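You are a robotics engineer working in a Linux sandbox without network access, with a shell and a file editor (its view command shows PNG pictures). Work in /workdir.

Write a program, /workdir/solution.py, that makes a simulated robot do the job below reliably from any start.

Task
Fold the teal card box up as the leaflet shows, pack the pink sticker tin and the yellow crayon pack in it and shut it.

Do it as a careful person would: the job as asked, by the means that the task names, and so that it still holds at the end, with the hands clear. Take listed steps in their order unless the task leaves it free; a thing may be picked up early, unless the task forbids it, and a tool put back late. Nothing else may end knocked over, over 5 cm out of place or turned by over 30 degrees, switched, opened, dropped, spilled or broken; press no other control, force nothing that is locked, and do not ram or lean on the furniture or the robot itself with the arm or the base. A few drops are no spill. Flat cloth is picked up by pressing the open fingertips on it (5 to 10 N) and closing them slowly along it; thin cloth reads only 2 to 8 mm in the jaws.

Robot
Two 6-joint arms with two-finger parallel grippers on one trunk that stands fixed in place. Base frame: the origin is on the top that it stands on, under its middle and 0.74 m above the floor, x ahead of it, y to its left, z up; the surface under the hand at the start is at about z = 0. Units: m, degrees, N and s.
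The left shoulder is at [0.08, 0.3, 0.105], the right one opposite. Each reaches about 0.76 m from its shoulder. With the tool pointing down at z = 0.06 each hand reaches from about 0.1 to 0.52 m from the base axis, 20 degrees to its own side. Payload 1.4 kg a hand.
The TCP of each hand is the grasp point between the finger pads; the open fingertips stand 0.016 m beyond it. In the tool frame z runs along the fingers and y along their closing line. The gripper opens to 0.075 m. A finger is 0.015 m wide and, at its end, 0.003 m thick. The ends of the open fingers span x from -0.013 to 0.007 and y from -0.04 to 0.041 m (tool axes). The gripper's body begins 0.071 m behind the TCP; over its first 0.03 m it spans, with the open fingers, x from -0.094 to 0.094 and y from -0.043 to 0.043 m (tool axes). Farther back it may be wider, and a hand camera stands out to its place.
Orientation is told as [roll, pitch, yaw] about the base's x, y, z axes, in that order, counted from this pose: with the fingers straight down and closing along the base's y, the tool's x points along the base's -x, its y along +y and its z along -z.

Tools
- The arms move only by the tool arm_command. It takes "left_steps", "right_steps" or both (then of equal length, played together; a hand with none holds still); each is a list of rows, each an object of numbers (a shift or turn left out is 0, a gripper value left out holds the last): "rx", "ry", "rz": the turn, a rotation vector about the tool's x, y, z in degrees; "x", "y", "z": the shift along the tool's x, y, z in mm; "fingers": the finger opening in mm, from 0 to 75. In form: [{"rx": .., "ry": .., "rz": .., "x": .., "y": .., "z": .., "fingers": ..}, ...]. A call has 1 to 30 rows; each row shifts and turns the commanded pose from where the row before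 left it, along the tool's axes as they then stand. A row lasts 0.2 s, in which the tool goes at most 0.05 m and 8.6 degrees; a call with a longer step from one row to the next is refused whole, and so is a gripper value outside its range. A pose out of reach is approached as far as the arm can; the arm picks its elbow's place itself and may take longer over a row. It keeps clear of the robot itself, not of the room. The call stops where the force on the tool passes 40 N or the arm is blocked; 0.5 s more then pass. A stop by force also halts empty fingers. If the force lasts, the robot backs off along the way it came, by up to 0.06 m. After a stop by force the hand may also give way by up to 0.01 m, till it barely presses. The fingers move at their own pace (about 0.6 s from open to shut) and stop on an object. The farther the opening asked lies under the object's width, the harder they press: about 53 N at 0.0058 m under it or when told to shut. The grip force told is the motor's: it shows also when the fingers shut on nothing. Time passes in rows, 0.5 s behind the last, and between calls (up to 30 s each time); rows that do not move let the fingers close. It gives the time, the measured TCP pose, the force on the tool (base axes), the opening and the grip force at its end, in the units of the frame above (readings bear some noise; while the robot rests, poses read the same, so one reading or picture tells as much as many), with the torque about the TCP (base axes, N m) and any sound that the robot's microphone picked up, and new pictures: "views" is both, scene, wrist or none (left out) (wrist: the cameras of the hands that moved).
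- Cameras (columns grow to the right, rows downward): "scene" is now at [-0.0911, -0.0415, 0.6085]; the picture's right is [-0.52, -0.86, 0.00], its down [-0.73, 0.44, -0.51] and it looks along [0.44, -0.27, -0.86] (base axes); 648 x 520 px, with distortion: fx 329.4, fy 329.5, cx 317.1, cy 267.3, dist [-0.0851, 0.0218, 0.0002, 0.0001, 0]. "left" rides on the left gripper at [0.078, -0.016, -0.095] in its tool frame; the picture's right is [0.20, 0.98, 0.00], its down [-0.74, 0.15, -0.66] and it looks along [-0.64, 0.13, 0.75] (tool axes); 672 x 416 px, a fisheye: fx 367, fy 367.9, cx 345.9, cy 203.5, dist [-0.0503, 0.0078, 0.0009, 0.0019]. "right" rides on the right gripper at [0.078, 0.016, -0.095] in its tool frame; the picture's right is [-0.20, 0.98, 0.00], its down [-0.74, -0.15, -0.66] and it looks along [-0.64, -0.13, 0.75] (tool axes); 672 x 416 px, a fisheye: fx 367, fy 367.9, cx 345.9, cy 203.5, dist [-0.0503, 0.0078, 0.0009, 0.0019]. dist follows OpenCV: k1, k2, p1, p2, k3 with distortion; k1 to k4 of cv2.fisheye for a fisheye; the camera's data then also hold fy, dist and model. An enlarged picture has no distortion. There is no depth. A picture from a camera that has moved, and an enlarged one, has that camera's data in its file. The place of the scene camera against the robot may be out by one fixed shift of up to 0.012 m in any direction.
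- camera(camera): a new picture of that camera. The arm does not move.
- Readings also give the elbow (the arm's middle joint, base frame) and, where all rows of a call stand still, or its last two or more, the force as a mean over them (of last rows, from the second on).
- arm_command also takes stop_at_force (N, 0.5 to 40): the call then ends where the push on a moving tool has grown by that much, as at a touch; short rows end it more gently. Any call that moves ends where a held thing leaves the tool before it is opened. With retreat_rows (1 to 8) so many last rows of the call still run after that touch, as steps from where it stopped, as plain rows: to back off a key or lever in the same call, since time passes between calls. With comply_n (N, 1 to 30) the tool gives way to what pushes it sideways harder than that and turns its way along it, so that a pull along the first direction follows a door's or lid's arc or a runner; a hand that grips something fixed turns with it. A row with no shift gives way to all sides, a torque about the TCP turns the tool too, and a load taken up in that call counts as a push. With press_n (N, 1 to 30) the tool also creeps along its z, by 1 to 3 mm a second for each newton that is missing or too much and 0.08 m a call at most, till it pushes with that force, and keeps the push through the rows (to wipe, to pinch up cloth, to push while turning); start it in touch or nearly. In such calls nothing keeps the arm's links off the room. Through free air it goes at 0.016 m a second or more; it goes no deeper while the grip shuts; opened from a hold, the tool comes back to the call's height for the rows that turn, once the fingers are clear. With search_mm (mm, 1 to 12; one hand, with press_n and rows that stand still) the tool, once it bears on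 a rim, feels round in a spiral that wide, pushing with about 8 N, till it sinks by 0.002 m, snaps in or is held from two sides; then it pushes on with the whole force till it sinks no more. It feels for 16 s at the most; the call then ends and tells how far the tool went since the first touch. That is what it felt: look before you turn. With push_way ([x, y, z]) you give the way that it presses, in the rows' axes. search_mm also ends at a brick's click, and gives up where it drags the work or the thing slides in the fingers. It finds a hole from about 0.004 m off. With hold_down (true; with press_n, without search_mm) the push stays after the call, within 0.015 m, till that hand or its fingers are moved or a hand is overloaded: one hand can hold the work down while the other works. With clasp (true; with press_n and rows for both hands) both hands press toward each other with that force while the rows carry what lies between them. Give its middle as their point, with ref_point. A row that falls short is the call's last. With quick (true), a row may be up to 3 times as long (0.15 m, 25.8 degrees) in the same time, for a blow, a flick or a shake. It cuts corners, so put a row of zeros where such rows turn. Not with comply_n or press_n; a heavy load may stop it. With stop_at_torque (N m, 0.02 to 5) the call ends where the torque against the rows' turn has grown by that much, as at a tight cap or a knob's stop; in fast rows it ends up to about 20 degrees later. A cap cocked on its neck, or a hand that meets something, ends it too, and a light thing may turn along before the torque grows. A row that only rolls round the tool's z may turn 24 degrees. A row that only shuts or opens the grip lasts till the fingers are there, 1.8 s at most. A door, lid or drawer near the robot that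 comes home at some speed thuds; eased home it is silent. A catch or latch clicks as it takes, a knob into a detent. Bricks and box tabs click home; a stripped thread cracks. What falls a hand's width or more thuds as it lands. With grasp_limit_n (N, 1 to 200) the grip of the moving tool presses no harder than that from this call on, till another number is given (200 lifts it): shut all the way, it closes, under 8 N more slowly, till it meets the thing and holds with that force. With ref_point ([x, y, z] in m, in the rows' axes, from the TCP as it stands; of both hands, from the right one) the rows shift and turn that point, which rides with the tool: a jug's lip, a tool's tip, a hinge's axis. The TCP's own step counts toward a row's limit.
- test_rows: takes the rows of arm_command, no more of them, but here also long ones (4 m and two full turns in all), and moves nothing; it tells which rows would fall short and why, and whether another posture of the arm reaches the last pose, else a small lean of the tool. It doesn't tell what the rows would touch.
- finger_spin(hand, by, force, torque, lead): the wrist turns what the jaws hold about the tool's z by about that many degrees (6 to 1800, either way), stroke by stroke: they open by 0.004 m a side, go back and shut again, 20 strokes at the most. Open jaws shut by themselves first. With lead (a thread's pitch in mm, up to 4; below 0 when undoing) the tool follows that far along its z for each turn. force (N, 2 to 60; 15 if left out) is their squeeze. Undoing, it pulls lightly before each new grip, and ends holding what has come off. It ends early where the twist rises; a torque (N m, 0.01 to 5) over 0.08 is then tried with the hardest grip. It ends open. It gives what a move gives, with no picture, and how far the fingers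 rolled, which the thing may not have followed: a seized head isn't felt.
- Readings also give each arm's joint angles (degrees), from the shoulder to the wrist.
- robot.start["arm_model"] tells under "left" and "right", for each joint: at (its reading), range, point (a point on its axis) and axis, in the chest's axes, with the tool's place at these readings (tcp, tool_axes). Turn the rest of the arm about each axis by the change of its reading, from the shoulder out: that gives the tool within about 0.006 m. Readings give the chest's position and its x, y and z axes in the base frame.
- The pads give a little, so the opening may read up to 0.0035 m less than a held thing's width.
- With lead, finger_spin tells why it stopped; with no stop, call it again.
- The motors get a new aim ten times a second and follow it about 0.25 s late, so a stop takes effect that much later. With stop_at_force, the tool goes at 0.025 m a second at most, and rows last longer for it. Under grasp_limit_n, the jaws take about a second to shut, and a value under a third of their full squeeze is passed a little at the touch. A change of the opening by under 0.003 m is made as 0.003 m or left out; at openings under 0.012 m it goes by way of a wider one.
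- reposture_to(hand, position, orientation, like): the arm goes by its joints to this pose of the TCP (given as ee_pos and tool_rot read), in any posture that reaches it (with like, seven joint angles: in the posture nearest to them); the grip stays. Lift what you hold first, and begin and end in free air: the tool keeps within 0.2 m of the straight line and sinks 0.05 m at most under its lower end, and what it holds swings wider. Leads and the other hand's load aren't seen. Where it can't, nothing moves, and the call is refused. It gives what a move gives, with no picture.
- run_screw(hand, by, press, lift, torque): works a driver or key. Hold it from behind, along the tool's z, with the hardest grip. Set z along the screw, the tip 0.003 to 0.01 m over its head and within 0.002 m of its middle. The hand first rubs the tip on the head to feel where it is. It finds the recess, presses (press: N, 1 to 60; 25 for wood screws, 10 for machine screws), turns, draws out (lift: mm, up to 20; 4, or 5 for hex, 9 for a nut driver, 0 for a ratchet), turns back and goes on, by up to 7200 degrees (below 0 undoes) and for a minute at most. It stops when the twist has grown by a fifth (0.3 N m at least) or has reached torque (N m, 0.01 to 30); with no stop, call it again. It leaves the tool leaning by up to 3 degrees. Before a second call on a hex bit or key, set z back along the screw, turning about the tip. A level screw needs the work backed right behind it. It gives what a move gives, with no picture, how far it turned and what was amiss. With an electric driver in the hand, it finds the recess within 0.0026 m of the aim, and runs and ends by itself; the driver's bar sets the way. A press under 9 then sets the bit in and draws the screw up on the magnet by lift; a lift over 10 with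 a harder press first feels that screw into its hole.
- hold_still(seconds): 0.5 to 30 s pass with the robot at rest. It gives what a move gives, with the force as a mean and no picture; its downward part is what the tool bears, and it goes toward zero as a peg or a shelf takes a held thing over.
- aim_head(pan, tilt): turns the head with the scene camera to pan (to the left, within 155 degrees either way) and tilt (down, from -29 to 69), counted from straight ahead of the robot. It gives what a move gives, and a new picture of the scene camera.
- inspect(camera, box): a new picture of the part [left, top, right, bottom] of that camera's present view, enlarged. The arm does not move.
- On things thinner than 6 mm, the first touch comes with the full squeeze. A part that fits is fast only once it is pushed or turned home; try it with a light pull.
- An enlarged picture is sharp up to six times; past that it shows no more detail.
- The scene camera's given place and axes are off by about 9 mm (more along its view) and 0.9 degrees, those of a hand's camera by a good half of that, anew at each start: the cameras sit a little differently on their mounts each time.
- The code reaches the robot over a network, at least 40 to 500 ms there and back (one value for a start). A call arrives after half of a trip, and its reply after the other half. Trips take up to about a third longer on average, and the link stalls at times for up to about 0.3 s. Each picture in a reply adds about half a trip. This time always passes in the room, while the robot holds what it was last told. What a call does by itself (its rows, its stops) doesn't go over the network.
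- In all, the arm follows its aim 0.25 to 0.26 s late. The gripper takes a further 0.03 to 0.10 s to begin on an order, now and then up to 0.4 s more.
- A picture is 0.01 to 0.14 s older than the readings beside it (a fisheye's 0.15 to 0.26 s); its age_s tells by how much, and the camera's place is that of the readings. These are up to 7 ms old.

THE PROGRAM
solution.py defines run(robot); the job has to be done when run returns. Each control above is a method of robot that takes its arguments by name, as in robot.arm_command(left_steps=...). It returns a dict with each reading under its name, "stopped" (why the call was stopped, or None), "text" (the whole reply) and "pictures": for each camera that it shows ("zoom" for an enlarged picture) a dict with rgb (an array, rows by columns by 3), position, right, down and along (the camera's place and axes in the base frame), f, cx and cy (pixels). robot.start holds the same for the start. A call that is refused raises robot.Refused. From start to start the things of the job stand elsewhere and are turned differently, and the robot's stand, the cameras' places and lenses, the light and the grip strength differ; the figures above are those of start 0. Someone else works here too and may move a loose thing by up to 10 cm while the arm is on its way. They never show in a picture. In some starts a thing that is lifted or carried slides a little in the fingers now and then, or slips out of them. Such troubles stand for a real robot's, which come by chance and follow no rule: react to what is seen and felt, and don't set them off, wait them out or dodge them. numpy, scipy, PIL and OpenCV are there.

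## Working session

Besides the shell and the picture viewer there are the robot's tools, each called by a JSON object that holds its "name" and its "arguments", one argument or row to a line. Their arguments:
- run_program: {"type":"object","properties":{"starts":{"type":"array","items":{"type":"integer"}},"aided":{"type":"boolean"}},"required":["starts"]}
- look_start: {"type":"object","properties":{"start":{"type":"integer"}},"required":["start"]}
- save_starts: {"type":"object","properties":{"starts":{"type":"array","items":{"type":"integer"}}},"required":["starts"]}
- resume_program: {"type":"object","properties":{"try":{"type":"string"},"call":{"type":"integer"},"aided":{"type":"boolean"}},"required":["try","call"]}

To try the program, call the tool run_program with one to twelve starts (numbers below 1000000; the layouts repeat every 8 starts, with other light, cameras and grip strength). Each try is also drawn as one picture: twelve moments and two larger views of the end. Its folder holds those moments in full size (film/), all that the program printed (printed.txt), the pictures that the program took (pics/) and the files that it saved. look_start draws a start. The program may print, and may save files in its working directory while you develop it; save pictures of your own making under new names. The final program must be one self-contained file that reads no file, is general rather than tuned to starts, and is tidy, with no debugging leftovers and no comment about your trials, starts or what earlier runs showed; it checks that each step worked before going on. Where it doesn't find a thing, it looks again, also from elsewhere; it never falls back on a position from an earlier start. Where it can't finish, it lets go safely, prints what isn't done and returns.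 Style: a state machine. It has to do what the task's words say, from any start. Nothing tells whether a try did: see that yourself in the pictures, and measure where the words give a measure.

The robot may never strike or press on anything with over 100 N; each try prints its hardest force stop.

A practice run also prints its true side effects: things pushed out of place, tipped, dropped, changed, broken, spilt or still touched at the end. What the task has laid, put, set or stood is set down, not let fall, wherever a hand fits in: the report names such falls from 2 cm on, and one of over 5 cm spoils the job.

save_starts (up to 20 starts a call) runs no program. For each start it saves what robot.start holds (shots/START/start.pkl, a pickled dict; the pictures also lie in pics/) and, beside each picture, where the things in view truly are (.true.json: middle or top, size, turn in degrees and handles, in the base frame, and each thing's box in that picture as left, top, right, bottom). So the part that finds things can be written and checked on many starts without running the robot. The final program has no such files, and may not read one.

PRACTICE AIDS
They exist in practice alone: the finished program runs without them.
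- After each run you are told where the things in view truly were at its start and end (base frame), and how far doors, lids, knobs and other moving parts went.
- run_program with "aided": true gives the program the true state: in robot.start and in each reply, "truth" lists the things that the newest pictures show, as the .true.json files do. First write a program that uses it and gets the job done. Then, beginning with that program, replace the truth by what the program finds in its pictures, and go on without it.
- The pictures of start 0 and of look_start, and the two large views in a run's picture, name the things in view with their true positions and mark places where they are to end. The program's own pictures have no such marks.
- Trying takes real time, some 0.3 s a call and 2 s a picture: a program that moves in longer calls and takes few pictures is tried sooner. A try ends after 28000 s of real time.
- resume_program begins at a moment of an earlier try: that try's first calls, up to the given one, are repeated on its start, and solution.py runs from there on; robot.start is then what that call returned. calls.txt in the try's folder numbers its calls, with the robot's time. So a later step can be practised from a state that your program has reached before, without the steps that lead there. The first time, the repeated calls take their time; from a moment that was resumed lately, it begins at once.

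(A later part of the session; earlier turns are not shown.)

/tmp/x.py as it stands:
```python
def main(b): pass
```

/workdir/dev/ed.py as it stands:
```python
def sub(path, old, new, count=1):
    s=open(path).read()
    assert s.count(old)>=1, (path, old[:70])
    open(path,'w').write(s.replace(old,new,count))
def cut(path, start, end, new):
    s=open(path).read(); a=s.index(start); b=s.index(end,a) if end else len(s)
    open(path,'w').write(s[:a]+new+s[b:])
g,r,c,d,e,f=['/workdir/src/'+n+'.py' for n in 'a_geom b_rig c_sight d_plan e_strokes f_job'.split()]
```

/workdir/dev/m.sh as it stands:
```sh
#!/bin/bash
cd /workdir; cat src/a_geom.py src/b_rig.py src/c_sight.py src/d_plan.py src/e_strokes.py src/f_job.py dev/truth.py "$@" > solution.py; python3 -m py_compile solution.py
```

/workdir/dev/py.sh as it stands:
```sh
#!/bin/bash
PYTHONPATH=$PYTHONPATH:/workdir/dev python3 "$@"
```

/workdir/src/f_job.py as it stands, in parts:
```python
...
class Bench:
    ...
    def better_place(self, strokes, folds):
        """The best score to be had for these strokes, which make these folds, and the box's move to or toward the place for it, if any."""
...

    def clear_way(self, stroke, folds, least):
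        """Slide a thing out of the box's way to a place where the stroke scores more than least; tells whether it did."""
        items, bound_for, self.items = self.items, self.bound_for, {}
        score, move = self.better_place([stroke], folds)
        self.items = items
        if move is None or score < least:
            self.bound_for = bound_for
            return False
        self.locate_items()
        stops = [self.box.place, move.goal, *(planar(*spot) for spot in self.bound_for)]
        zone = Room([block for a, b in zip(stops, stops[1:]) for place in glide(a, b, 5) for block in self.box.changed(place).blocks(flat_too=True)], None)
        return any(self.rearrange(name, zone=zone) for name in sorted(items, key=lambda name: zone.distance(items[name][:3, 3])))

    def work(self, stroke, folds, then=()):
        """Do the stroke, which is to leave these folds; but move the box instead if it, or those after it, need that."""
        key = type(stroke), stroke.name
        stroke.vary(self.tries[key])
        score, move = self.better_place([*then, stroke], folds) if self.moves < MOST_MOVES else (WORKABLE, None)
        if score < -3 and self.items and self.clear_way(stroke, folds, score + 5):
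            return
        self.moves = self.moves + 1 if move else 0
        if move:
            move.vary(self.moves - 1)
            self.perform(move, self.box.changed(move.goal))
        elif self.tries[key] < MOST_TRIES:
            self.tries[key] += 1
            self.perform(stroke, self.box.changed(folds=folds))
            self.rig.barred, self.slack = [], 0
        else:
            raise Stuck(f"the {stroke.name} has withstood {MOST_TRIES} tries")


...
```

```bash
cd /workdir; PYTHONPATH=dev python3 - <<'EOF'
from ed import *
sub(f,"""    def clear_way(self, stroke, folds, least):
        \"\"\"Slide a thing out of the box's way to a place where the stroke scores more than least; tells whether it did.\"\"\"""","""    def clear_way(self, strokes, folds, least):
        \"\"\"Slide a thing out of the box's way to a place where the strokes score more than least; tells whether it did.\"\"\"""")
sub(f,"score, move = self.better_place([stroke], folds)","score, move = self.better_place(strokes, folds)")
sub(f,"self.clear_way(stroke, folds, score + 5)","self.clear_way([*then, stroke], folds, score + 5)")
EOF
dev/m.sh /tmp/x.py; cat dev/dryall.sh; cat dev/dry.py
```

```text
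#!/bin/bash
# dryall.sh SEED [layouts]
cd /workdir; seed=$1; shift; for l in ${@:-0 1 2 3 4 5 6 7}; do echo $l; done | OMP_NUM_THREADS=1 OPENBLAS_NUM_THREADS=1 xargs -P2 -I{} sh -c "dev/py.sh dev/dry.py 060_start{} - $seed > /tmp/dry_{}.txt 2>&1"
for l in ${@:-0 1 2 3 4 5 6 7}; do tr -d '\n' < /tmp/dry_$l.txt | sed -E "s/060_start/L/; s/LiftEdge/LE/g; s/FoldOver/FO/g; s/TurnEar/TE/g; s/Carry lid/C/g; s/Drag lid/D/g; s/ (side|ear|wall)//g; s/RollInnerWall inner/RIW/g; s/Lid lid/Lid/g; s/Flap lid/Flap/; s/ (pink sticker|yellow crayon)//g; s/lid wing/w/g; s/\.[0-9]//g; s/, 'play:[0-9]*'//g; s/; +/;/g; s/  +/ /g; s/WARN //g; s/[]['\"]//g" | cut -c1-1100; echo; done
# kinematic dry run of the whole state machine on a layout: dry.py RUN STATE [seed]
from v import *
import solution as S, glob
run=sys.argv[1]; n=int(sys.argv[2]) if sys.argv[2]!='-' else min(int(f.split('_')[-1][:-4]) for f in glob.glob('/workdir/runs/%s/state_*.pkl'%run))
seed=int(sys.argv[3]) if len(sys.argv)>3 else 0; rng=np.random.default_rng(seed)
b,SN=fake(run,n); r0=[s for s in SN if s[2].get('call',0)<=n][-1][2]; scene=[s for s in SN if s[0]=='scene' and s[2].get('call',0)<=n][-1]
b.rig.reply=r0; b.eyes.whole=view_of(b,scene); b.rig.reply=dict(r0)
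if not b.packed and b.loose==CREASES:
    T={}
    for s in SN[:8]: T.update(s[3])
    b.items={k:planar(T[k]['centre'][0]*1000,T[k]['centre'][1]*1000,T[k]['yaw']) for k in ITEMS}
del SN
OUT=[]
def PP(*a):
    s=' '.join(map(str,a))
    if s.startswith('--'): OUT.append(' '.join(s.split('(')[0].split('call')[0].split('[')[0].split()[1:]).replace('right','r').replace('left','l'))
    elif s.startswith('SLIDE'): OUT.append('=>%d,%d'%tuple(a[2][:2]+a[3][:2]))
    elif s.startswith('MOVE'):
        if a[1] is not None: OUT.append('->%d,%d,%d'%tuple(a[1]))
    elif 'HITCH' in s or 'WARN' in s or 'no way' in s: OUT.append('\n  !'+s+'\n')
S.P=PP; S.show=lambda *a,**k:None; S.compare=S.show; S.print=S.show
S.TRUTH.update({k:dict(centre=0,yaw=0) for k in ITEMS})
def setpose(h,pose):
    r=b.rig.reply; r[h+'_ee_pos']=pose[:3,3]/1000; r[h+'_tool_rot']=Rotation.from_matrix(pose[:3,:3]@DOWN[:3,:3]).as_euler('xyz',degrees=True)
for arm in b.rig.arms.values(): arm.command=arm.reading()
def ask(control,**k):
    rig=b.rig
    if control=='arm_command':
        for h in HANDS:
            if h+'_steps' in k:
                arm=rig.arms[h]; pose=arm.reading(); J=[]
                for row in k[h+'_steps']:
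                    pose=pose@twist(np.array([row[q] for q in ROW_KEYS])); J.append(joints_for(h,pose))
                    if 'fingers' in row: rig.reply[h+'_finger_gap']=row['fingers']/1000
                J=np.array(J); setpose(h,pose); o=arm.other(); room=b.around
                if 'press_n' in k: rig.clicks+=1
                cov=room.covers(h,J+arm.offsets,arm.gap()); rd=cov[:,1]
                w=dict(joint=joint_room(J).min(),arms=arms_apart(cov,room.covers(o.hand,o.joints(),o.gap())[0]).min()+5,
                       leaf=(Room(room.blocks[:4],None).distance(cov[:,0])-BALL_RADII).min()-3,mast=(np.hypot(rd[...,0]+MAST_LEAN*rd[...,2],rd[...,1])-MAST_ROOM-BALL_RADII).min()+4)
                for q,val in w.items():
                    if val<0: PP('WARN',h,q,round(val,1),'j%d'%(1+np.minimum(J-JOINT_RANGE[:,0],JOINT_RANGE[:,1]-J).min(0).argmin()) if q=='joint' else '',[f.name+':%d'%f.lineno for f in traceback.extract_stack() if f.filename.endswith('solution.py')][-3:-1])
    return rig.reply
b.rig.ask=ask
def look(self):
    box=self.hoped or self.box
    if self.hoped and np.abs(self.hoped.place-self.box.place).max()>8: box=box.changed(box.place@planar(*rng.normal(0,[4,4,1.5])))
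    self.box=box; self.park(); self.hoped,self.wary=None,[]
Bench.look=look; Bench.register=lambda *a,**k:None; Bench.locate=lambda s,name:s.items[name]
b.eyes.wrist=lambda arm:None; S.find_item=lambda v,name,table:(b.items[name],0); Pack.is_held=lambda s,a:True; LiftEdge.level=lambda *a:None
S.MOST_HITCHES=2; S.CHANCE=np.random.default_rng(seed)
LASTW=[]; _work=Bench.work
def work(self,stroke,folds,then=()):
    LASTW[:]=[*then,stroke]; _work(self,stroke,folds,then)
Bench.work=work
t0=time.time(); b.run(getattr(b,sys.argv[4]) if len(sys.argv)>4 else b.make_room)
print(run,'%ds'%(time.time()-t0),'; '.join(OUT))
if 'HITCH' in ''.join(OUT) and LASTW:
    pickle.dump((run,n,b.box.place,b.box.folds,b.items,b.packed,b.loose,LASTW),open('/tmp/dead_%s.pkl'%run[-1],'wb'))
```

```bash
cd /workdir; ls; ls dev src; wc -l src/*; cat dev/dryall.sh; cat dev/m.sh; cat dev/full.py
```

```text
__pycache__
bak
dev
pics
runs
shots
solution.py
src
start0
dev:
cam.py
dead.py
dry.py
dryall.sh
e1.py
e10.py
e11.py
e2.py
e3.py
e4.py
e5.py
e6.py
e7.py
e8.py
e9.py
ed.py
final.py
full.py
g.sh
kin.py
kin2.py
l.sh
le.py
lib0.py
lib1.py
lib2.py
lo.sh
m.sh
mk.sh
mont.py
multi.py
o.sh
off.py
oo.sh
p1.py
p2.py
py.sh
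seat.py
seatx.sh
st.sh
t.py
t1.py
t2.py
t3.py
t4.py
t5.py
t6.py
t7.py
truth.py
v.py
vis0.py
with.py

src:
a_geom.py
b_rig.py
c_sight.py
d_plan.py
e_strokes.py
f_job.py
head.txt
   393 src/a_geom.py
   160 src/b_rig.py
   578 src/c_sight.py
   233 src/d_plan.py
   655 src/e_strokes.py
   550 src/f_job.py
     6 src/head.txt
  2575 total
#!/bin/bash
# dryall.sh SEED [layouts]
cd /workdir; seed=$1; shift; for l in ${@:-0 1 2 3 4 5 6 7}; do echo $l; done | OMP_NUM_THREADS=1 OPENBLAS_NUM_THREADS=1 xargs -P2 -I{} sh -c "dev/py.sh dev/dry.py 060_start{} - $seed > /tmp/dry_{}.txt 2>&1"
for l in ${@:-0 1 2 3 4 5 6 7}; do tr -d '\n' < /tmp/dry_$l.txt | sed -E "s/060_start/L/; s/LiftEdge/LE/g; s/FoldOver/FO/g; s/TurnEar/TE/g; s/Carry lid/C/g; s/Drag lid/D/g; s/ (side|ear|wall)//g; s/RollInnerWall inner/RIW/g; s/Lid lid/Lid/g; s/Flap lid/Flap/; s/ (pink sticker|yellow crayon)//g; s/lid wing/w/g; s/\.[0-9]//g; s/, 'play:[0-9]*'//g; s/; +/;/g; s/  +/ /g; s/WARN //g; s/[]['\"]//g" | cut -c1-1100; echo; done
#!/bin/bash
cd /workdir; cat src/a_geom.py src/b_rig.py src/c_sight.py src/d_plan.py src/e_strokes.py src/f_job.py dev/truth.py "$@" > solution.py; python3 -m py_compile solution.py
def main(b): b.run(b.get_ready)
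```

```bash
cd /workdir; cat src/f_job.py
```

```text
# ---------------------------------------------------------------- the job

SURE, LIKELY = 0.85, 0.7
MOST_TRIES, MOST_MOVES, MOST_HITCHES, MOST_SEARCHES, MOST_SECONDS = 12, 6, 40, 4, 4000
BOX_ROOM, MOST_SLACK = 18.0, 15
GRIP_PLACES = dict(zip(LID_PARTS, ((-5, -18, -30), (5, 18, 30), (-30, 0, 30))))
POSTS = np.array([[0, 0, 42], *([x, y, 48] for x, y, _ in FOOT.values())])


class Bench:
    """The two arms at work on the box, with what is known of it and of the things around it."""

    def __init__(self, rig):
        self.rig, self.eyes = rig, Eyes(rig)
        self.box, self.leaflet, self.table, self.items, self.packed = None, None, None, {}, {}
        self.working, self.hoped, self.wary, self.loose = None, None, [], CREASES
        self.moves, self.bound_for, self.tries, self.slack = 0, [], collections.Counter(), 0

    @property
    def around(self):
        blocks = [(self.leaflet @ SHEET @ shift(0, 40, 150), np.array([213.0, 43, 152])),
                  (self.leaflet @ shift(0, 50, 125), np.array([213.0, 50, 125])),
                  (self.table @ shift(TABLE[0] + 100), np.array([100.0, 2000, 2000])),
                  (self.table @ shift(0, TABLE[1] + 100), np.array([2000.0, 100, 2000]))]
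        return Room(blocks + [(place @ shift(z=ITEMS[name][2] / 2), ITEMS[name] / 2) for name, place in self.items.items()],
                    self.rig.offsets, barred=self.rig.barred, slack=self.slack)

    def room(self):
        return self.around.including(self.box.blocks())

    def survey(self):
        """Find the blank, the leaflet and the table, which stands in a corner of the room, before an arm moves."""
        views = [self.eyes.scene(pan) for pan in (None, 70, -40, 0)]
        for view in views:
            fit = find_blank(view)
            if fit.share > 0.75 and fit.count > 120:
                error = inverse(view.pose) @ fit.pose
                break
        else:
            raise Hitch("the blank is not in view")
        for view in views:
            view.pose = view.pose @ error
        self.box, self.leaflet = fit.box, next((place for view in views if (place := find_leaflet(view, fit.box)) is not None), None)
        if self.leaflet is None:
            raise Hitch("the leaflet is not in view")
        self.table = find_table(views, self.box, self.leaflet)
        for name, view in itertools.product(ITEMS, views):
            if (seen := find_item(view, name, self.table)) and seen[1] < 2 * CLEARLY:
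                self.items[name] = seen[0]

    def parking(self, arm, sights, coming=()):
        """A folded posture near the arm's present one that leaves the head its view of the sights, and the other arm its room."""
        options, eye, room = parkings(arm.hand), self.eyes.whole.pose[:3, 3], self.room()
        aside = np.linalg.norm(cross(balls(arm.hand, options, WIDE)[:, :, None] - eye, unit(sights - eye)), axis=-1)
        hidden = (aside < BALL_RADII[:, None] + 8).any(1).mean(1)
        covers = room.covers(arm.hand, options, WIDE)
        clear = [room.including(self.wary).clearance(arm.hand, options, WIDE), 4 * arms_apart(covers, arm.other().cover(room)),
                 *(arms_apart(covers, cover) for cover in coming)]
        return options[(150 * hidden + 0.1 * np.abs(options - arm.joints())[:, :3].max(1) + 0.3 * np.maximum(20 - PARKINGS[:, 0], 0)
                        - 2 * np.minimum(np.min(clear, 0), 35)).argmin()]

    def make_way(self, arm, poses):
        """Turn the other arm away if it is near where this one is going."""
        other, room = arm.other(), self.room()
        covers = room.covers(arm.hand, joints_for(arm.hand, poses), WIDE)
        if arms_apart(covers, other.cover(room)).min() < 20:
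            other.travel(self.parking(other, 1000 * UP[None], covers), room)

    def park(self, *arms, sights=None):
        """Take the arms out of the head's view of the box, above all of its raised parts."""
        if sights is None:
            wanted = np.isin(RIM_PANEL, [NAMES.index(name) for name in raised(self.box)])
            points = on_panels(panel_frames(self.box), RIM_PANEL, np.c_[RIM_POINT, 0 * RIM_PANEL])
            sights = np.vstack([points[::12], points[wanted][::4]])
        self.eyes.forget()
        for arm in arms or sorted(self.rig.arms.values(), key=lambda arm: arm is self.working):
            arm.travel(self.parking(arm, sights), self.room(), wary=self.wary)

    def lookouts(self, arm, spots, count, room_needed):
        """Joint angles, unlike each other, from which the hand's camera looks at one of these spots."""
        poses = np.array([shift(*spot) @ spin("z", turn) @ spin("x", lean) @ spin("y", tilt) @ shift(-100, 0, 125) @ DOWN
                          for spot in spots for turn in range(0, 360, 20) for lean in (-18, 0, 18) for tilt in (-10, 12, 30)])
        joints, room = joints_for(arm.hand, poses), self.room().including([], arm.other().cover(self.around))
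        joints = joints[(room.joint_room(arm.hand, joints) > 5) & (np.abs(joints[:, 0]) < 112)]
        clear = room.clearance(arm.hand, joints, WIDE) if len(joints) else np.zeros(0)
        joints, chosen = joints[clear > room_needed], []
        while len(chosen) < min(count, len(joints)):
            away = [np.linalg.norm((joints - taken) * [1, 1, 1, 1, 1, 0.4], axis=-1) for taken in chosen]
            chosen.append(joints[np.min(away, 0).argmax() if away else np.linalg.norm(joints - np.median(joints, 0), axis=-1).argmin()])
        return chosen

    def calibrate(self):
        """Show the flat blank to all three cameras, and so find their mounts' errors and those of the arms' readings."""
        self.park()
        self.eyes.scene(0)
        rough, view = self.box.place, self.eyes.close_up(self.corners())
        fit, shots = max((Fit(view, seed, 30, (1.0, 12)) for seed in places_near(view, self.box)), key=Fit.merit), []
        if fit.share < 0.75:
            raise Hitch("the blank is not where it was seen")
        self.box, head_pose, put_right = fit.box, fit.pose, HOME
        for hand, arm in self.rig.arms.items():
            views = []
            for joints in self.lookouts(arm, carry(self.box.place, [(0, v, 0) for v in (-60, 50, 160)]), 5, 40):
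                arm.travel(joints, self.room(), WIDE)
                views.append(self.eyes.wrist(arm))
                fit = max((Fit(views[-1], self.box.changed(shift(dx, dy) @ put_right @ self.box.place), camera=(2.5, 20), reaches=FAR)
                           for dx in (-25, 0, 25) for dy in (-25, 0, 25)), key=Fit.merit)
                if fit.share < 0.85: P("shot", hand, joints, fit.count, round(fit.share, 2))
                if fit.count > 60 and fit.share > 0.75:
                    shots.append((hand, arm.joints() - arm.offsets, self.box.place @ inverse(fit.box.place) @ fit.pose))
                    put_right = self.eyes.solve(shots)
            if sum(shot[0] == hand for shot in shots) < 3:
                raise Hitch(f"the {hand} hand's camera does not see the blank")
            self.eyes.set_mount(hand, views)
            self.park(arm)
        put_right = self.eyes.solve(shots)
        self.eyes.head_error = self.eyes.head_error @ inverse(view.pose) @ put_right @ head_pose
        self.box = self.box.changed(put_right @ self.box.place)
        self.leaflet, self.table = (self.box.place @ inverse(rough) @ place for place in (self.leaflet, self.table))
        leaflet = find_leaflet(self.eyes.scene(), self.box)
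        self.eyes.leaflet = self.leaflet = self.leaflet if leaflet is None else leaflet
        if Rim(self.eyes.close_up(self.corners()), self.box).share(within=4)[1] < LIKELY:
            raise Hitch("the blank has been moved meanwhile")

    def views_of(self, spot, count):
        """Pictures by the hands' cameras, the nearer hand's first, of a spot that the head can't see well."""
        for arm in sorted(self.rig.arms.values(), key=lambda arm: np.linalg.norm(spot - FOOT[arm.hand])):
            for joints in self.lookouts(arm, [spot], count, 20):
                arm.travel(joints, self.room(), WIDE)
                yield self.eyes.wrist(arm)
            self.park(arm)

    def locate(self, name):
        """Find where a thing lies now: with the head, then from close by wherever it was glimpsed or last seen, then all over."""
        def spots():
            yield from (place[:3, 3] for place in glimpses[:1] + known)
            yield from carry(self.table, [(u, v, 0) for u in (-190, 30) for v in range(-500, 501, 250)])

        def shown_by(view):
            seen = find_item(view, name, self.table)
            P("   locate", name, seen and (unplanar(seen[0]), round(seen[1], 1)), TRUTH[name]["centre"], TRUTH[name]["yaw"])
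            if seen:
                glimpses.insert(0, seen[0])
            return seen and seen[1] < CLEARLY

        glimpses, known = [], [self.items[name]] if name in self.items else []
        found = shown_by(self.eyes.scene())
        for spot in () if found else spots():
            if min(np.linalg.norm(spot - foot) for foot in FOOT.values()) < 750 and (found := any(map(shown_by, self.views_of(spot, 2)))):
                break
        self.park()
        if not found:
            raise Hitch(f"the {name} is not in view")
        self.items[name] = glimpses[0]
        return glimpses[0]

    def locate_items(self):
        for name in ITEMS:
            if name not in self.packed:
                self.locate(name)

    def corners(self, box=None):
        return np.vstack(list((box or self.box).corners().values()))

    def register(self, arm, needed=True):
        """Check the box by the hand's camera, which shows more than the head's."""
        seen = self.eyes.register(arm, self.box, self.loose, needed)
        if any(abs(seen.folds[name] - self.box.folds[name]) > 12 for name in CREASES):
            self.box, self.hoped = seen, None
            raise Hitch("a panel stands otherwise than it seemed")

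    def sighting(self, guesses, moved):
        """The best fit to the head's view that one of these guesses leads to."""
        self.box = guesses[0]
        with contextlib.suppress(NoWay):
            self.park()
        view = self.eyes.close_up(np.vstack([self.corners(guess) for guess in guesses]))
        place = max((Fit(view, guess, 15) for guess in guesses), key=Fit.merit).box.place
        LOOKS.append((self.rig.calls, guesses, moved, self.loose, place))
        return max((follow(view, guess.changed(place), moved, self.loose, 15) for guess in guesses[:1 + bool(moved)]), key=Fit.merit)

    def look(self):
        """Find the box's place and folds anew, whether the last stroke has worked or not; search if it is not as guessed."""
        def searches():
            yield self.eyes.scene(), places_near
            if fit.share < LIKELY:
                yield self.eyes.scene(), places_anywhere
            if fit.share < LIKELY:
                yield from zip(self.views_of(guesses[0].place[:3, 3], 2), itertools.repeat(places_near))

        guesses = [self.box] if self.hoped is None else [self.hoped, self.box]
        moved = [name for name in CREASES if guesses[0].folds[name] != self.box.folds[name]]
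        shapes = [{name: guess.folds[name] for name in moved} for guess in guesses] + LID_SWING * (self.loose != CREASES)
        try:
            fit = self.sighting(guesses, moved)
            for view, places in searches() if fit.share < SURE else ():
                P("   unsure", fit.count, round(fit.share, 2))
                found = seek_box(view, guesses[0] if fit.share < LIKELY else fit.box, shapes, places)
                fit = max(fit, self.sighting([found], moved), key=Fit.merit)
                if fit.share >= SURE:
                    break
        finally:
            self.box = guesses[-1]
        compare(fit.box, "look %d %.2f" % (fit.count, fit.share))
        if fit.share < LIKELY:
            raise Hitch("the box is not made out")
        self.box, self.hoped, self.wary = fit.box, None, []

    def perform(self, stroke, hoped):
        """Do a stroke where the box lies, then look at the result; hoped: the box as it should be then."""
        score, hand, way, holds = stroke.best(self.box.place, self.around, WORKABLE)
        P("--", type(stroke).__name__, getattr(stroke, "name", ""), round(score, 1), hand, stroke.settings[way or 0] if "array" not in repr(stroke.settings[0]) else "", *[carry(inverse(self.box.place) @ hold, [0, 0, TIP])[:2] for hold in holds or ()], "call", self.rig.calls)
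        if hand is None:
            self.slack = min(self.slack + 5, MOST_SLACK)
            raise Hitch("no hand can reach")
        arm = self.rig.arms[hand]
        self.make_way(arm, stroke.key_poses(self.box.place)[way])
        self.working, self.hoped = arm, hoped
        swing = LID_SWING if hoped.folds["lid"] != self.box.folds["lid"] else [{}]
        self.wary = [block for folds in swing for block in self.box.changed(hoped.place, folds).blocks()]
        stroke.do(self, arm, stroke.settings[way], holds)
        if holds:
            stroke.holds[-1].leave(arm.other())
        self.look()

    def let_go(self):
        """Set down what is carried, ease each hand off, open it and draw it back; the helping one holds on till last."""
        arms = sorted((arm for arm in self.rig.arms.values() if arm.engaged or arm.loaded), key=lambda arm: arm is not self.working)
        for arm in arms:
            for _ in range(4):
                if arm.loaded and arm.gap() > 30 and arm.pose()[2, 3] > 20:
                    with contextlib.suppress(Hitch):
                        arm.stay(20, press_n=3)
            with contextlib.suppress(Hitch):
                arm.move([arm.pose()])
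            with contextlib.suppress(Hitch):
                arm.stay(3, None if arm.gap() < 1 else min(arm.gap() + 25, WIDE), grasp_limit_n=200)
            with contextlib.suppress(Hitch):
                arm.back_off(np.clip(125 - arm.pose()[2, 3], 45, 80))
            arm.loaded = False
        for arm in arms * 2:
            if arm.pose()[2, 3] < 110:
                with contextlib.suppress(Hitch):
                    arm.rise(125 - arm.pose()[2, 3])

    def room_for_box(self, places, box):
        """At each of these places, the card's least distances from each thing around it, the robot's posts and the table's edges."""
        def distances(points):
            posts = np.linalg.norm(points[:, None, :2] - POSTS[:, :2], axis=-1) - POSTS[:, 2] + 100 * (points[:, 2:] < 10)
            return np.r_[around.distances(points).min(0), posts.min(0), on_table(self.table, points).min() + 40]

        card = np.vstack([np.linspace(a, b, int(np.linalg.norm(b - a) / 30) + 2)[1:]
                          for corners in box.changed(HOME).corners().values() for a, b in zip(corners, np.roll(corners, 1, 0))])
        card, around = card[np.unique(np.round(card / 15), axis=0, return_index=True)[1]], self.around
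        return np.array([distances(carry(place, card)) for place in places])
< truncated lines 258-288 >
...oals[index])

        start = self.box.place
        reach, move = score(start, WORKABLE), None
        best = max(reach - cramp([start])[0], WORKABLE - 10)
        if best >= GOOD_ENOUGH - 4 * self.moves and reach > WORKABLE:
            return best, None
        (x, y, yaw), turns = unplanar(start), np.arange(-90, 91, 10) if self.box.standing() else np.zeros(1)
        grid = np.array(list(itertools.product(range(150, 451, 20), range(-390, 391, 30), yaw + turns)))
        grid = np.vstack([grid + CHANCE.uniform(-1, 1, 3) * [10, 15, 5 * turns.any()], *self.bound_for])
        goals = [planar(*spot) for spot in grid]
        cramps = cramp(goals)
        costs = cramps + [2 + effort(u - x, v - y, turn - yaw) + 0.02 * max(math.hypot(u - 260, v) - 120, 0) for u, v, turn in grid]
        order = [index for index in np.argsort(costs) if cramps[index] < 7]
        stopovers = CHANCE.permutation([index for index in order if cramps[index] < 2][:200])[:40]
        for index in order:
            cost, goal = costs[index], goals[index]
            if best + cost > 17:
                break
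            value = min(score(goal, max(best + cost, -6)), 17.0)
            if value > max(best + cost, -6):
                detours = (leg_to(via) for via in stopovers if best < -4 and leg_to(via) and self.mover(goals[via], goal))
                if stroke := leg_to(index) or next(detours, None):
                    best, move, self.bound_for = value - cost, stroke, [] if leg_to(index) else [grid[index]]
        P("MOVE", move and unplanar(move.goal), round(best, 1))
        return (best, move) if move or len(strokes) == 1 else self.better_place(strokes[-1:], folds)

    def better_spot(self, name, aside, zone):
        """A stroke that slides a thing to where a hand can take it, that far aside from the middle and out of the zone; or None."""
        def drawback(way):
            poses = np.array([shift(*way + height * UP) @ lying @ grip for height in (20, 70) for _, grip in grips_across()[:6]])
            clear = max(rooms[hand].clearance(hand, joints_for(hand, poses), WIDE, True).reshape(2, -1).min(0).max() for hand in HANDS)
            remote = min(abs(np.linalg.norm(lying[:3, 3] + way - foot) - 300) for foot in FOOT.values()) * (clear < 7)
            return (0.05 * max(aside - abs(lying[1, 3] + way[1]), 0) + min(2 * max(22 - clear, 0), 30) + 0.05 * remote + 0.005 * np.linalg.norm(way)
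                    + 3 * max(32 - zone.distance(outline + way).min(), 0) + 0.5 * max(25 - from_feet(outline + way).mean(), 0))

        lying, room = self.items[name], self.room()
        room = Room([block for block in room.blocks if np.abs(block[0] - lying)[:2, 3].max() > 1], self.rig.offsets)
        obstacles, rooms = room.including(self.box.blocks(flat_too=True)), {hand: room.including([], idle_cover(room, hand)) for hand in HANDS}
        outline = carry(lying, ITEMS[name] * [(u, v, 0) for u in np.linspace(-0.5, 0.5, 5) for v in (-0.5, 0, 0.5)])
        least, brink = WORKABLE + 1 if from_feet(lying[:3, 3]) < 25 else 0.0, min(on_table(self.table, outline).min() - 4, 25)
        need, now = np.minimum(obstacles.distances(outline).min(0) - 2, 12), drawback(np.zeros(3))
        ways = [np.array([dx, dy, 0.0]) for dx in range(-240, 301, 30) for dy in range(-300, 301, 30) if (dx or dy) and now > 2]
        ways = [way for way in ways if on_table(self.table, outline + way).min() > brink and obstacles.distance(outline + way).min() > 30
                and (obstacles.distances(outline + np.linspace(0 * way, way, 16)[:, None]).min((0, 1)) >= need).all()]
        for cost, index in sorted((drawback(way), index) for index, way in enumerate(ways)):
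            if cost < now - 1.5 and (stroke := Slide(self.box, name, lying, ways[index])).best(self.box.place, self.around, least)[1]:
                P("SLIDE", name, unplanar(lying), ways[index], round(now, 1), round(cost, 1))
                return stroke
        return None

    def rearrange(self, name, aside=0, zone=Room([], None)):
        """Slide a thing to a better spot if it needs one, or lies in the zone; tells whether it did."""
        stroke = self.better_spot(name, aside, zone) if self.tries[Slide, name] < MOST_TRIES else None
        if stroke:
            stroke.vary(self.tries[Slide, name] // 2)
            self.tries[Slide, name] += 1
            self.perform(stroke, self.box)
        return bool(stroke)

    def clear_way(self, strokes, folds, least):
        """Slide a thing out of the box's way to a place where the strokes score more than least; tells whether it did."""
        items, bound_for, self.items = self.items, self.bound_for, {}
        score, move = self.better_place(strokes, folds)
        self.items = items
        if move is None or score < least:
            self.bound_for = bound_for
            return False
        self.locate_items()
        stops = [self.box.place, move.goal, *(planar(*spot) for spot in self.bound_for)]
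        zone = Room([block for a, b in zip(stops, stops[1:]) for place in glide(a, b, 5) for block in self.box.changed(place).blocks(flat_too=True)], None)
        return any(self.rearrange(name, zone=zone) for name in sorted(items, key=lambda name: zone.distance(items[name][:3, 3])))

    def work(self, stroke, folds, then=()):
        """Do the stroke, which is to leave these folds; but move the box instead if it, or those after it, need that."""
        key = type(stroke), stroke.name
        stroke.vary(self.tries[key])
        score, move = self.better_place([*then, stroke], folds) if self.moves < MOST_MOVES else (WORKABLE, None)
        if score < -3 and self.items and self.clear_way([*then, stroke], folds, score + 5):
            return
        self.moves = self.moves + 1 if move else 0
        if move:
            move.vary(self.moves - 1)
            self.perform(move, self.box.changed(move.goal))
        elif self.tries[key] < MOST_TRIES:
            self.tries[key] += 1
            self.perform(stroke, self.box.changed(folds=folds))
            self.rig.barred, self.slack = [], 0
        else:
            raise Stuck(f"the {stroke.name} has withstood {MOST_TRIES} tries")


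def effort(dx, dy, turn):
    return math.hypot(dx, dy) * 0.02 + abs(turn) * 0.04


class Job(Bench):
    """The state machine: each state does one stroke, looks at the result, and names the next state."""

    def __init__(self, rig):
        super().__init__(rig)
        self.steps = [self.get_ready, self.make_room, self.fold_sides, self.turn_ears, self.raise_front_wall, self.roll_inner_wall,
                      self.crease_lid_parts, self.raise_back_wall, self.pack, self.shut]

    def run(self, state):
        step, hitches, lost = state, 0, 0
        while state:
            step = state if state in self.steps else step
            try:
                if self.rig.reply["time_s"] > MOST_SECONDS:
                    raise Stuck("it is taking too long")
                state = state(step) if state == self.recover else state()
            except Exception as trouble:
                print(f"{state.__name__}: {trouble}")
                P("HITCH", state.__name__, trouble if isinstance(trouble, (Hitch, Stuck)) else traceback.format_exc())
                state, hitches, lost = self.recover, hitches + 1, lost + 1 if state in (self.recover, self.get_ready) else 0
                if isinstance(trouble, Stuck) or hitches > MOST_HITCHES or lost > MOST_SEARCHES:
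                    return self.give_up(step)
        print("The box is folded, packed and shut.")

    def recover(self, step):
        self.let_go()
        if step != self.get_ready:
            self.look()
        return step

    def give_up(self, step):
        self.let_go()
        print("Not done:", ", ".join(state.__name__.replace("_", " ") for state in self.steps[self.steps.index(step):]))

    def get_ready(self):
        self.survey()
        self.calibrate()
        return self.make_room

    def make_room(self):
        self.locate_items()
        return self.make_room if any(self.rearrange(name, 360) for name in reversed(ITEMS)) else self.fold_sides

    def first_short(self, names, angle, stroke, slack):
        """The first of these creases that is short of the angle; one that the stroke has worked twice has some slack."""
        return next((name for name in names if self.box.folds[name] < angle - slack * (self.tries[stroke, name] > 1)), None)

    def leaning(self, names, angle, stroke):
        """The first of these walls that leans too far out for the stroke; it is stood up about once for each try of that."""
        return next((name for name in names if self.box.folds[name] < angle and self.tries[Straighten, name] < 2 + self.tries[stroke]), None)

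    def edge_is_up(self, name):
        """Whether a pad can hook under the panel's edge; a low edge will do when lifting it again has not helped."""
        return self.box.edge_height(name) > (8 if self.tries[LiftEdge, name] > 2 + self.tries[FoldOver, name] else 12.5)

    def lay_over(self, name, places, shape, force, spots, folds, touched=()):
        """Lift a flat panel's edge, or fold over a panel whose edge is up."""
        if self.edge_is_up(name):
            self.work(FoldOver(self.box, name, places, shape, force, spots, touched), folds)
        else:
            lifted = {name: max(self.box.folds[name] + 5, 15)}
            self.work(LiftEdge(self.box, name, places), lifted,
                      [FoldOver(self.box.changed(folds=lifted), name, places, shape, force, spots, touched)])

    def fold_sides(self):
        name = self.first_short(SIDES, 81, FoldOver, 3)
        if name is None:
            return self.turn_ears
        way = 1 if name == SIDES[0] else -1
        spots = [(-way * u, v, cost) for u in (0, 50) for v, cost in ((-170, 10), (-110, 6), (-60, 0), (60, 0), (110, 6), (170, 10))]
        ears = family(name)[1:]
        self.lay_over(name, (-30, -15, 0, 15, 30), {name: [156]}, 28, spots, {name: 86} | dict.fromkeys(ears, -35), ears)
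        return self.fold_sides

    def turn_ears(self):
        name = self.first_short(EARS[:2], 83, TurnEar, 8) or self.first_short(EARS[2:], 76, TurnEar, 4)
        if name is None:
            return self.raise_front_wall
        lifted = self.edge_is_up("inner wall")
        if name in EARS[2:] and not lifted:
            self.work(LiftEdge(self.box, "inner wall", (-40, -20, 0, 20, 40)), {"inner wall": 15})
            return self.turn_ears
        spots = [(u, v, cost) for u in (-50, 0, 50)
                 for v, cost in ((-170, 3), (-110, 1), (-40, 0), (40, 0), (110, 1), (170, 3), (240, 4))[int(lifted):]]
        pinch, rest = (20, 84) if name in EARS[2:] else (4, 89)
        self.work(TurnEar(self.box, name, pinch, spots), {name: rest})
        return self.turn_ears

    def raise_front_wall(self):
        if self.box.folds["front wall"] > 30:
            return self.roll_inner_wall
        spots = [(u, v, cost) for u in (-45, -20, 0, 20, 45) for v, cost in ((20, 0), (40, 0), (55, 1))]
        self.lay_over("inner wall", (-20, 0, 20), dict(zip(FRONT, ([35, 88], [10, 9], [22, 21]))), 0, spots, dict(zip(FRONT, (43, 1, 12))))
        return self.raise_front_wall

    def roll_inner_wall(self):
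        if self.box.folds["front wall"] > 84 and sum(self.box.folds[name] for name in FRONT) > 255:
            locked = FRONT + SIDES + EARS[2:]
            self.box, self.loose = self.box.changed(folds=dict.fromkeys(locked, 90)), [name for name in CREASES if name not in locked]
            return self.crease_lid_parts
        if name := self.leaning(SIDES, 86, (RollInnerWall, "inner wall")):
            self.work(Straighten(self.box, name, (-30, 0, 30), 94), {name: 89})
        else:
            self.work(RollInnerWall(self.box), dict.fromkeys(FRONT + SIDES + EARS[2:], 90))
        return self.roll_inner_wall

    def crease_lid_parts(self):
        name = self.first_short(LID_PARTS[:2], 84, FoldOver, 3) or self.first_short(LID_PARTS[2:], 45, FoldOver, 5)
        if name is None:
            return self.raise_back_wall
        way = {"right lid wing": 1, "left lid wing": -1, "lid flap": 0}[name]
        if way:
            spots = [(-way * u, v, cost) for u in (0, 35, 60) for v, cost in ((180, 1), (220, 0), (260, 0))]
        else:
            spots = [(u, v, abs(u) * 0.02 + cost) for u in (-45, 0, 45) for v, cost in ((175, 1), (190, 0), (205, 1))]
        far, force = (168, 10) if way else (114, 0)
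        self.lay_over(name, GRIP_PLACES[name], {name: [far]}, force, spots, {name: sprung(far)})
        return self.crease_lid_parts

    def raise_back_wall(self):
        if self.box.folds["back wall"] > 30:
            return self.pack
        if sum(self.box.folds[name] for name in HINGES) < 30:
            self.work(LiftLid(self.box), {"back wall": 19, "lid": 22})
        else:
            self.work(PushLid(self.box), {"back wall": 35, "lid": 19})
        return self.raise_back_wall

    def pack(self):
        name = next((name for name in ITEMS if name not in self.packed), None)
        if name is None:
            return self.shut
        inside = inverse(self.box.place) @ self.locate(name)
        corners = carry(inside, ITEMS[name] * [(u, v, 0) for u in (-0.5, 0.5) for v in (-0.5, 0.5)])
        if (np.abs(corners[:, :2]) < [92, 82]).all():
            self.packed[name] = inside
            del self.items[name]
        elif not self.rearrange(name):
            self.work(Pack(self.box, name, self.items[name], self.free_places(name)), {})
        return self.pack

    def free_places(self, name):
        """Places on the box's floor for a thing, with their costs: beside the other one, failing that on top of it."""
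        places = [(0, shift(x, 3, CARD) @ spin("z", 90)) for x in (-37, 37)] + [(3, shift(0, y, CARD)) for y in (-31, 37)]
        for other, place in self.packed.items():
            taken = Room([(place, ITEMS[other] * [0.5, 0.5, 1])], None)
            rim = (ITEMS[name] + [6, 18, 0]) * [(u, v, 0) for u in np.linspace(-0.5, 0.5, 9) for v in np.linspace(-0.5, 0.5, 5)]
            places = ([(cost, goal) for cost, goal in places if taken.distance(carry(goal, rim)).min() > 0]
                      or [(0, shift(z=CARD + ITEMS[other][2]) @ place)])
        return places

    def shut(self):
        wall, lid = (self.box.folds[name] for name in HINGES)
        if wall > 76 and wall + lid > 177:
            return None
        if wall > 76 and wall + lid > 155:
            self.work(PressLid(self.box, min(3 * self.tries[PressLid, "lid"], 9)), {"back wall": 89, "lid": 91, "lid flap": 88})
        elif name := self.leaning(LID_PARTS[:2], 84, (TuckFlap, "lid")):
            self.work(Straighten(self.box, name, GRIP_PLACES[name], 104), {name: 89})
        else:
            self.work(TuckFlap(self.box, min(3 * self.tries[TuckFlap, "lid"], 6)), {"back wall": 88, "lid": 90, "lid flap": 88})
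        return self.shut


def run(robot):
    job = Job(Rig(robot))
    job.run(job.get_ready)
```

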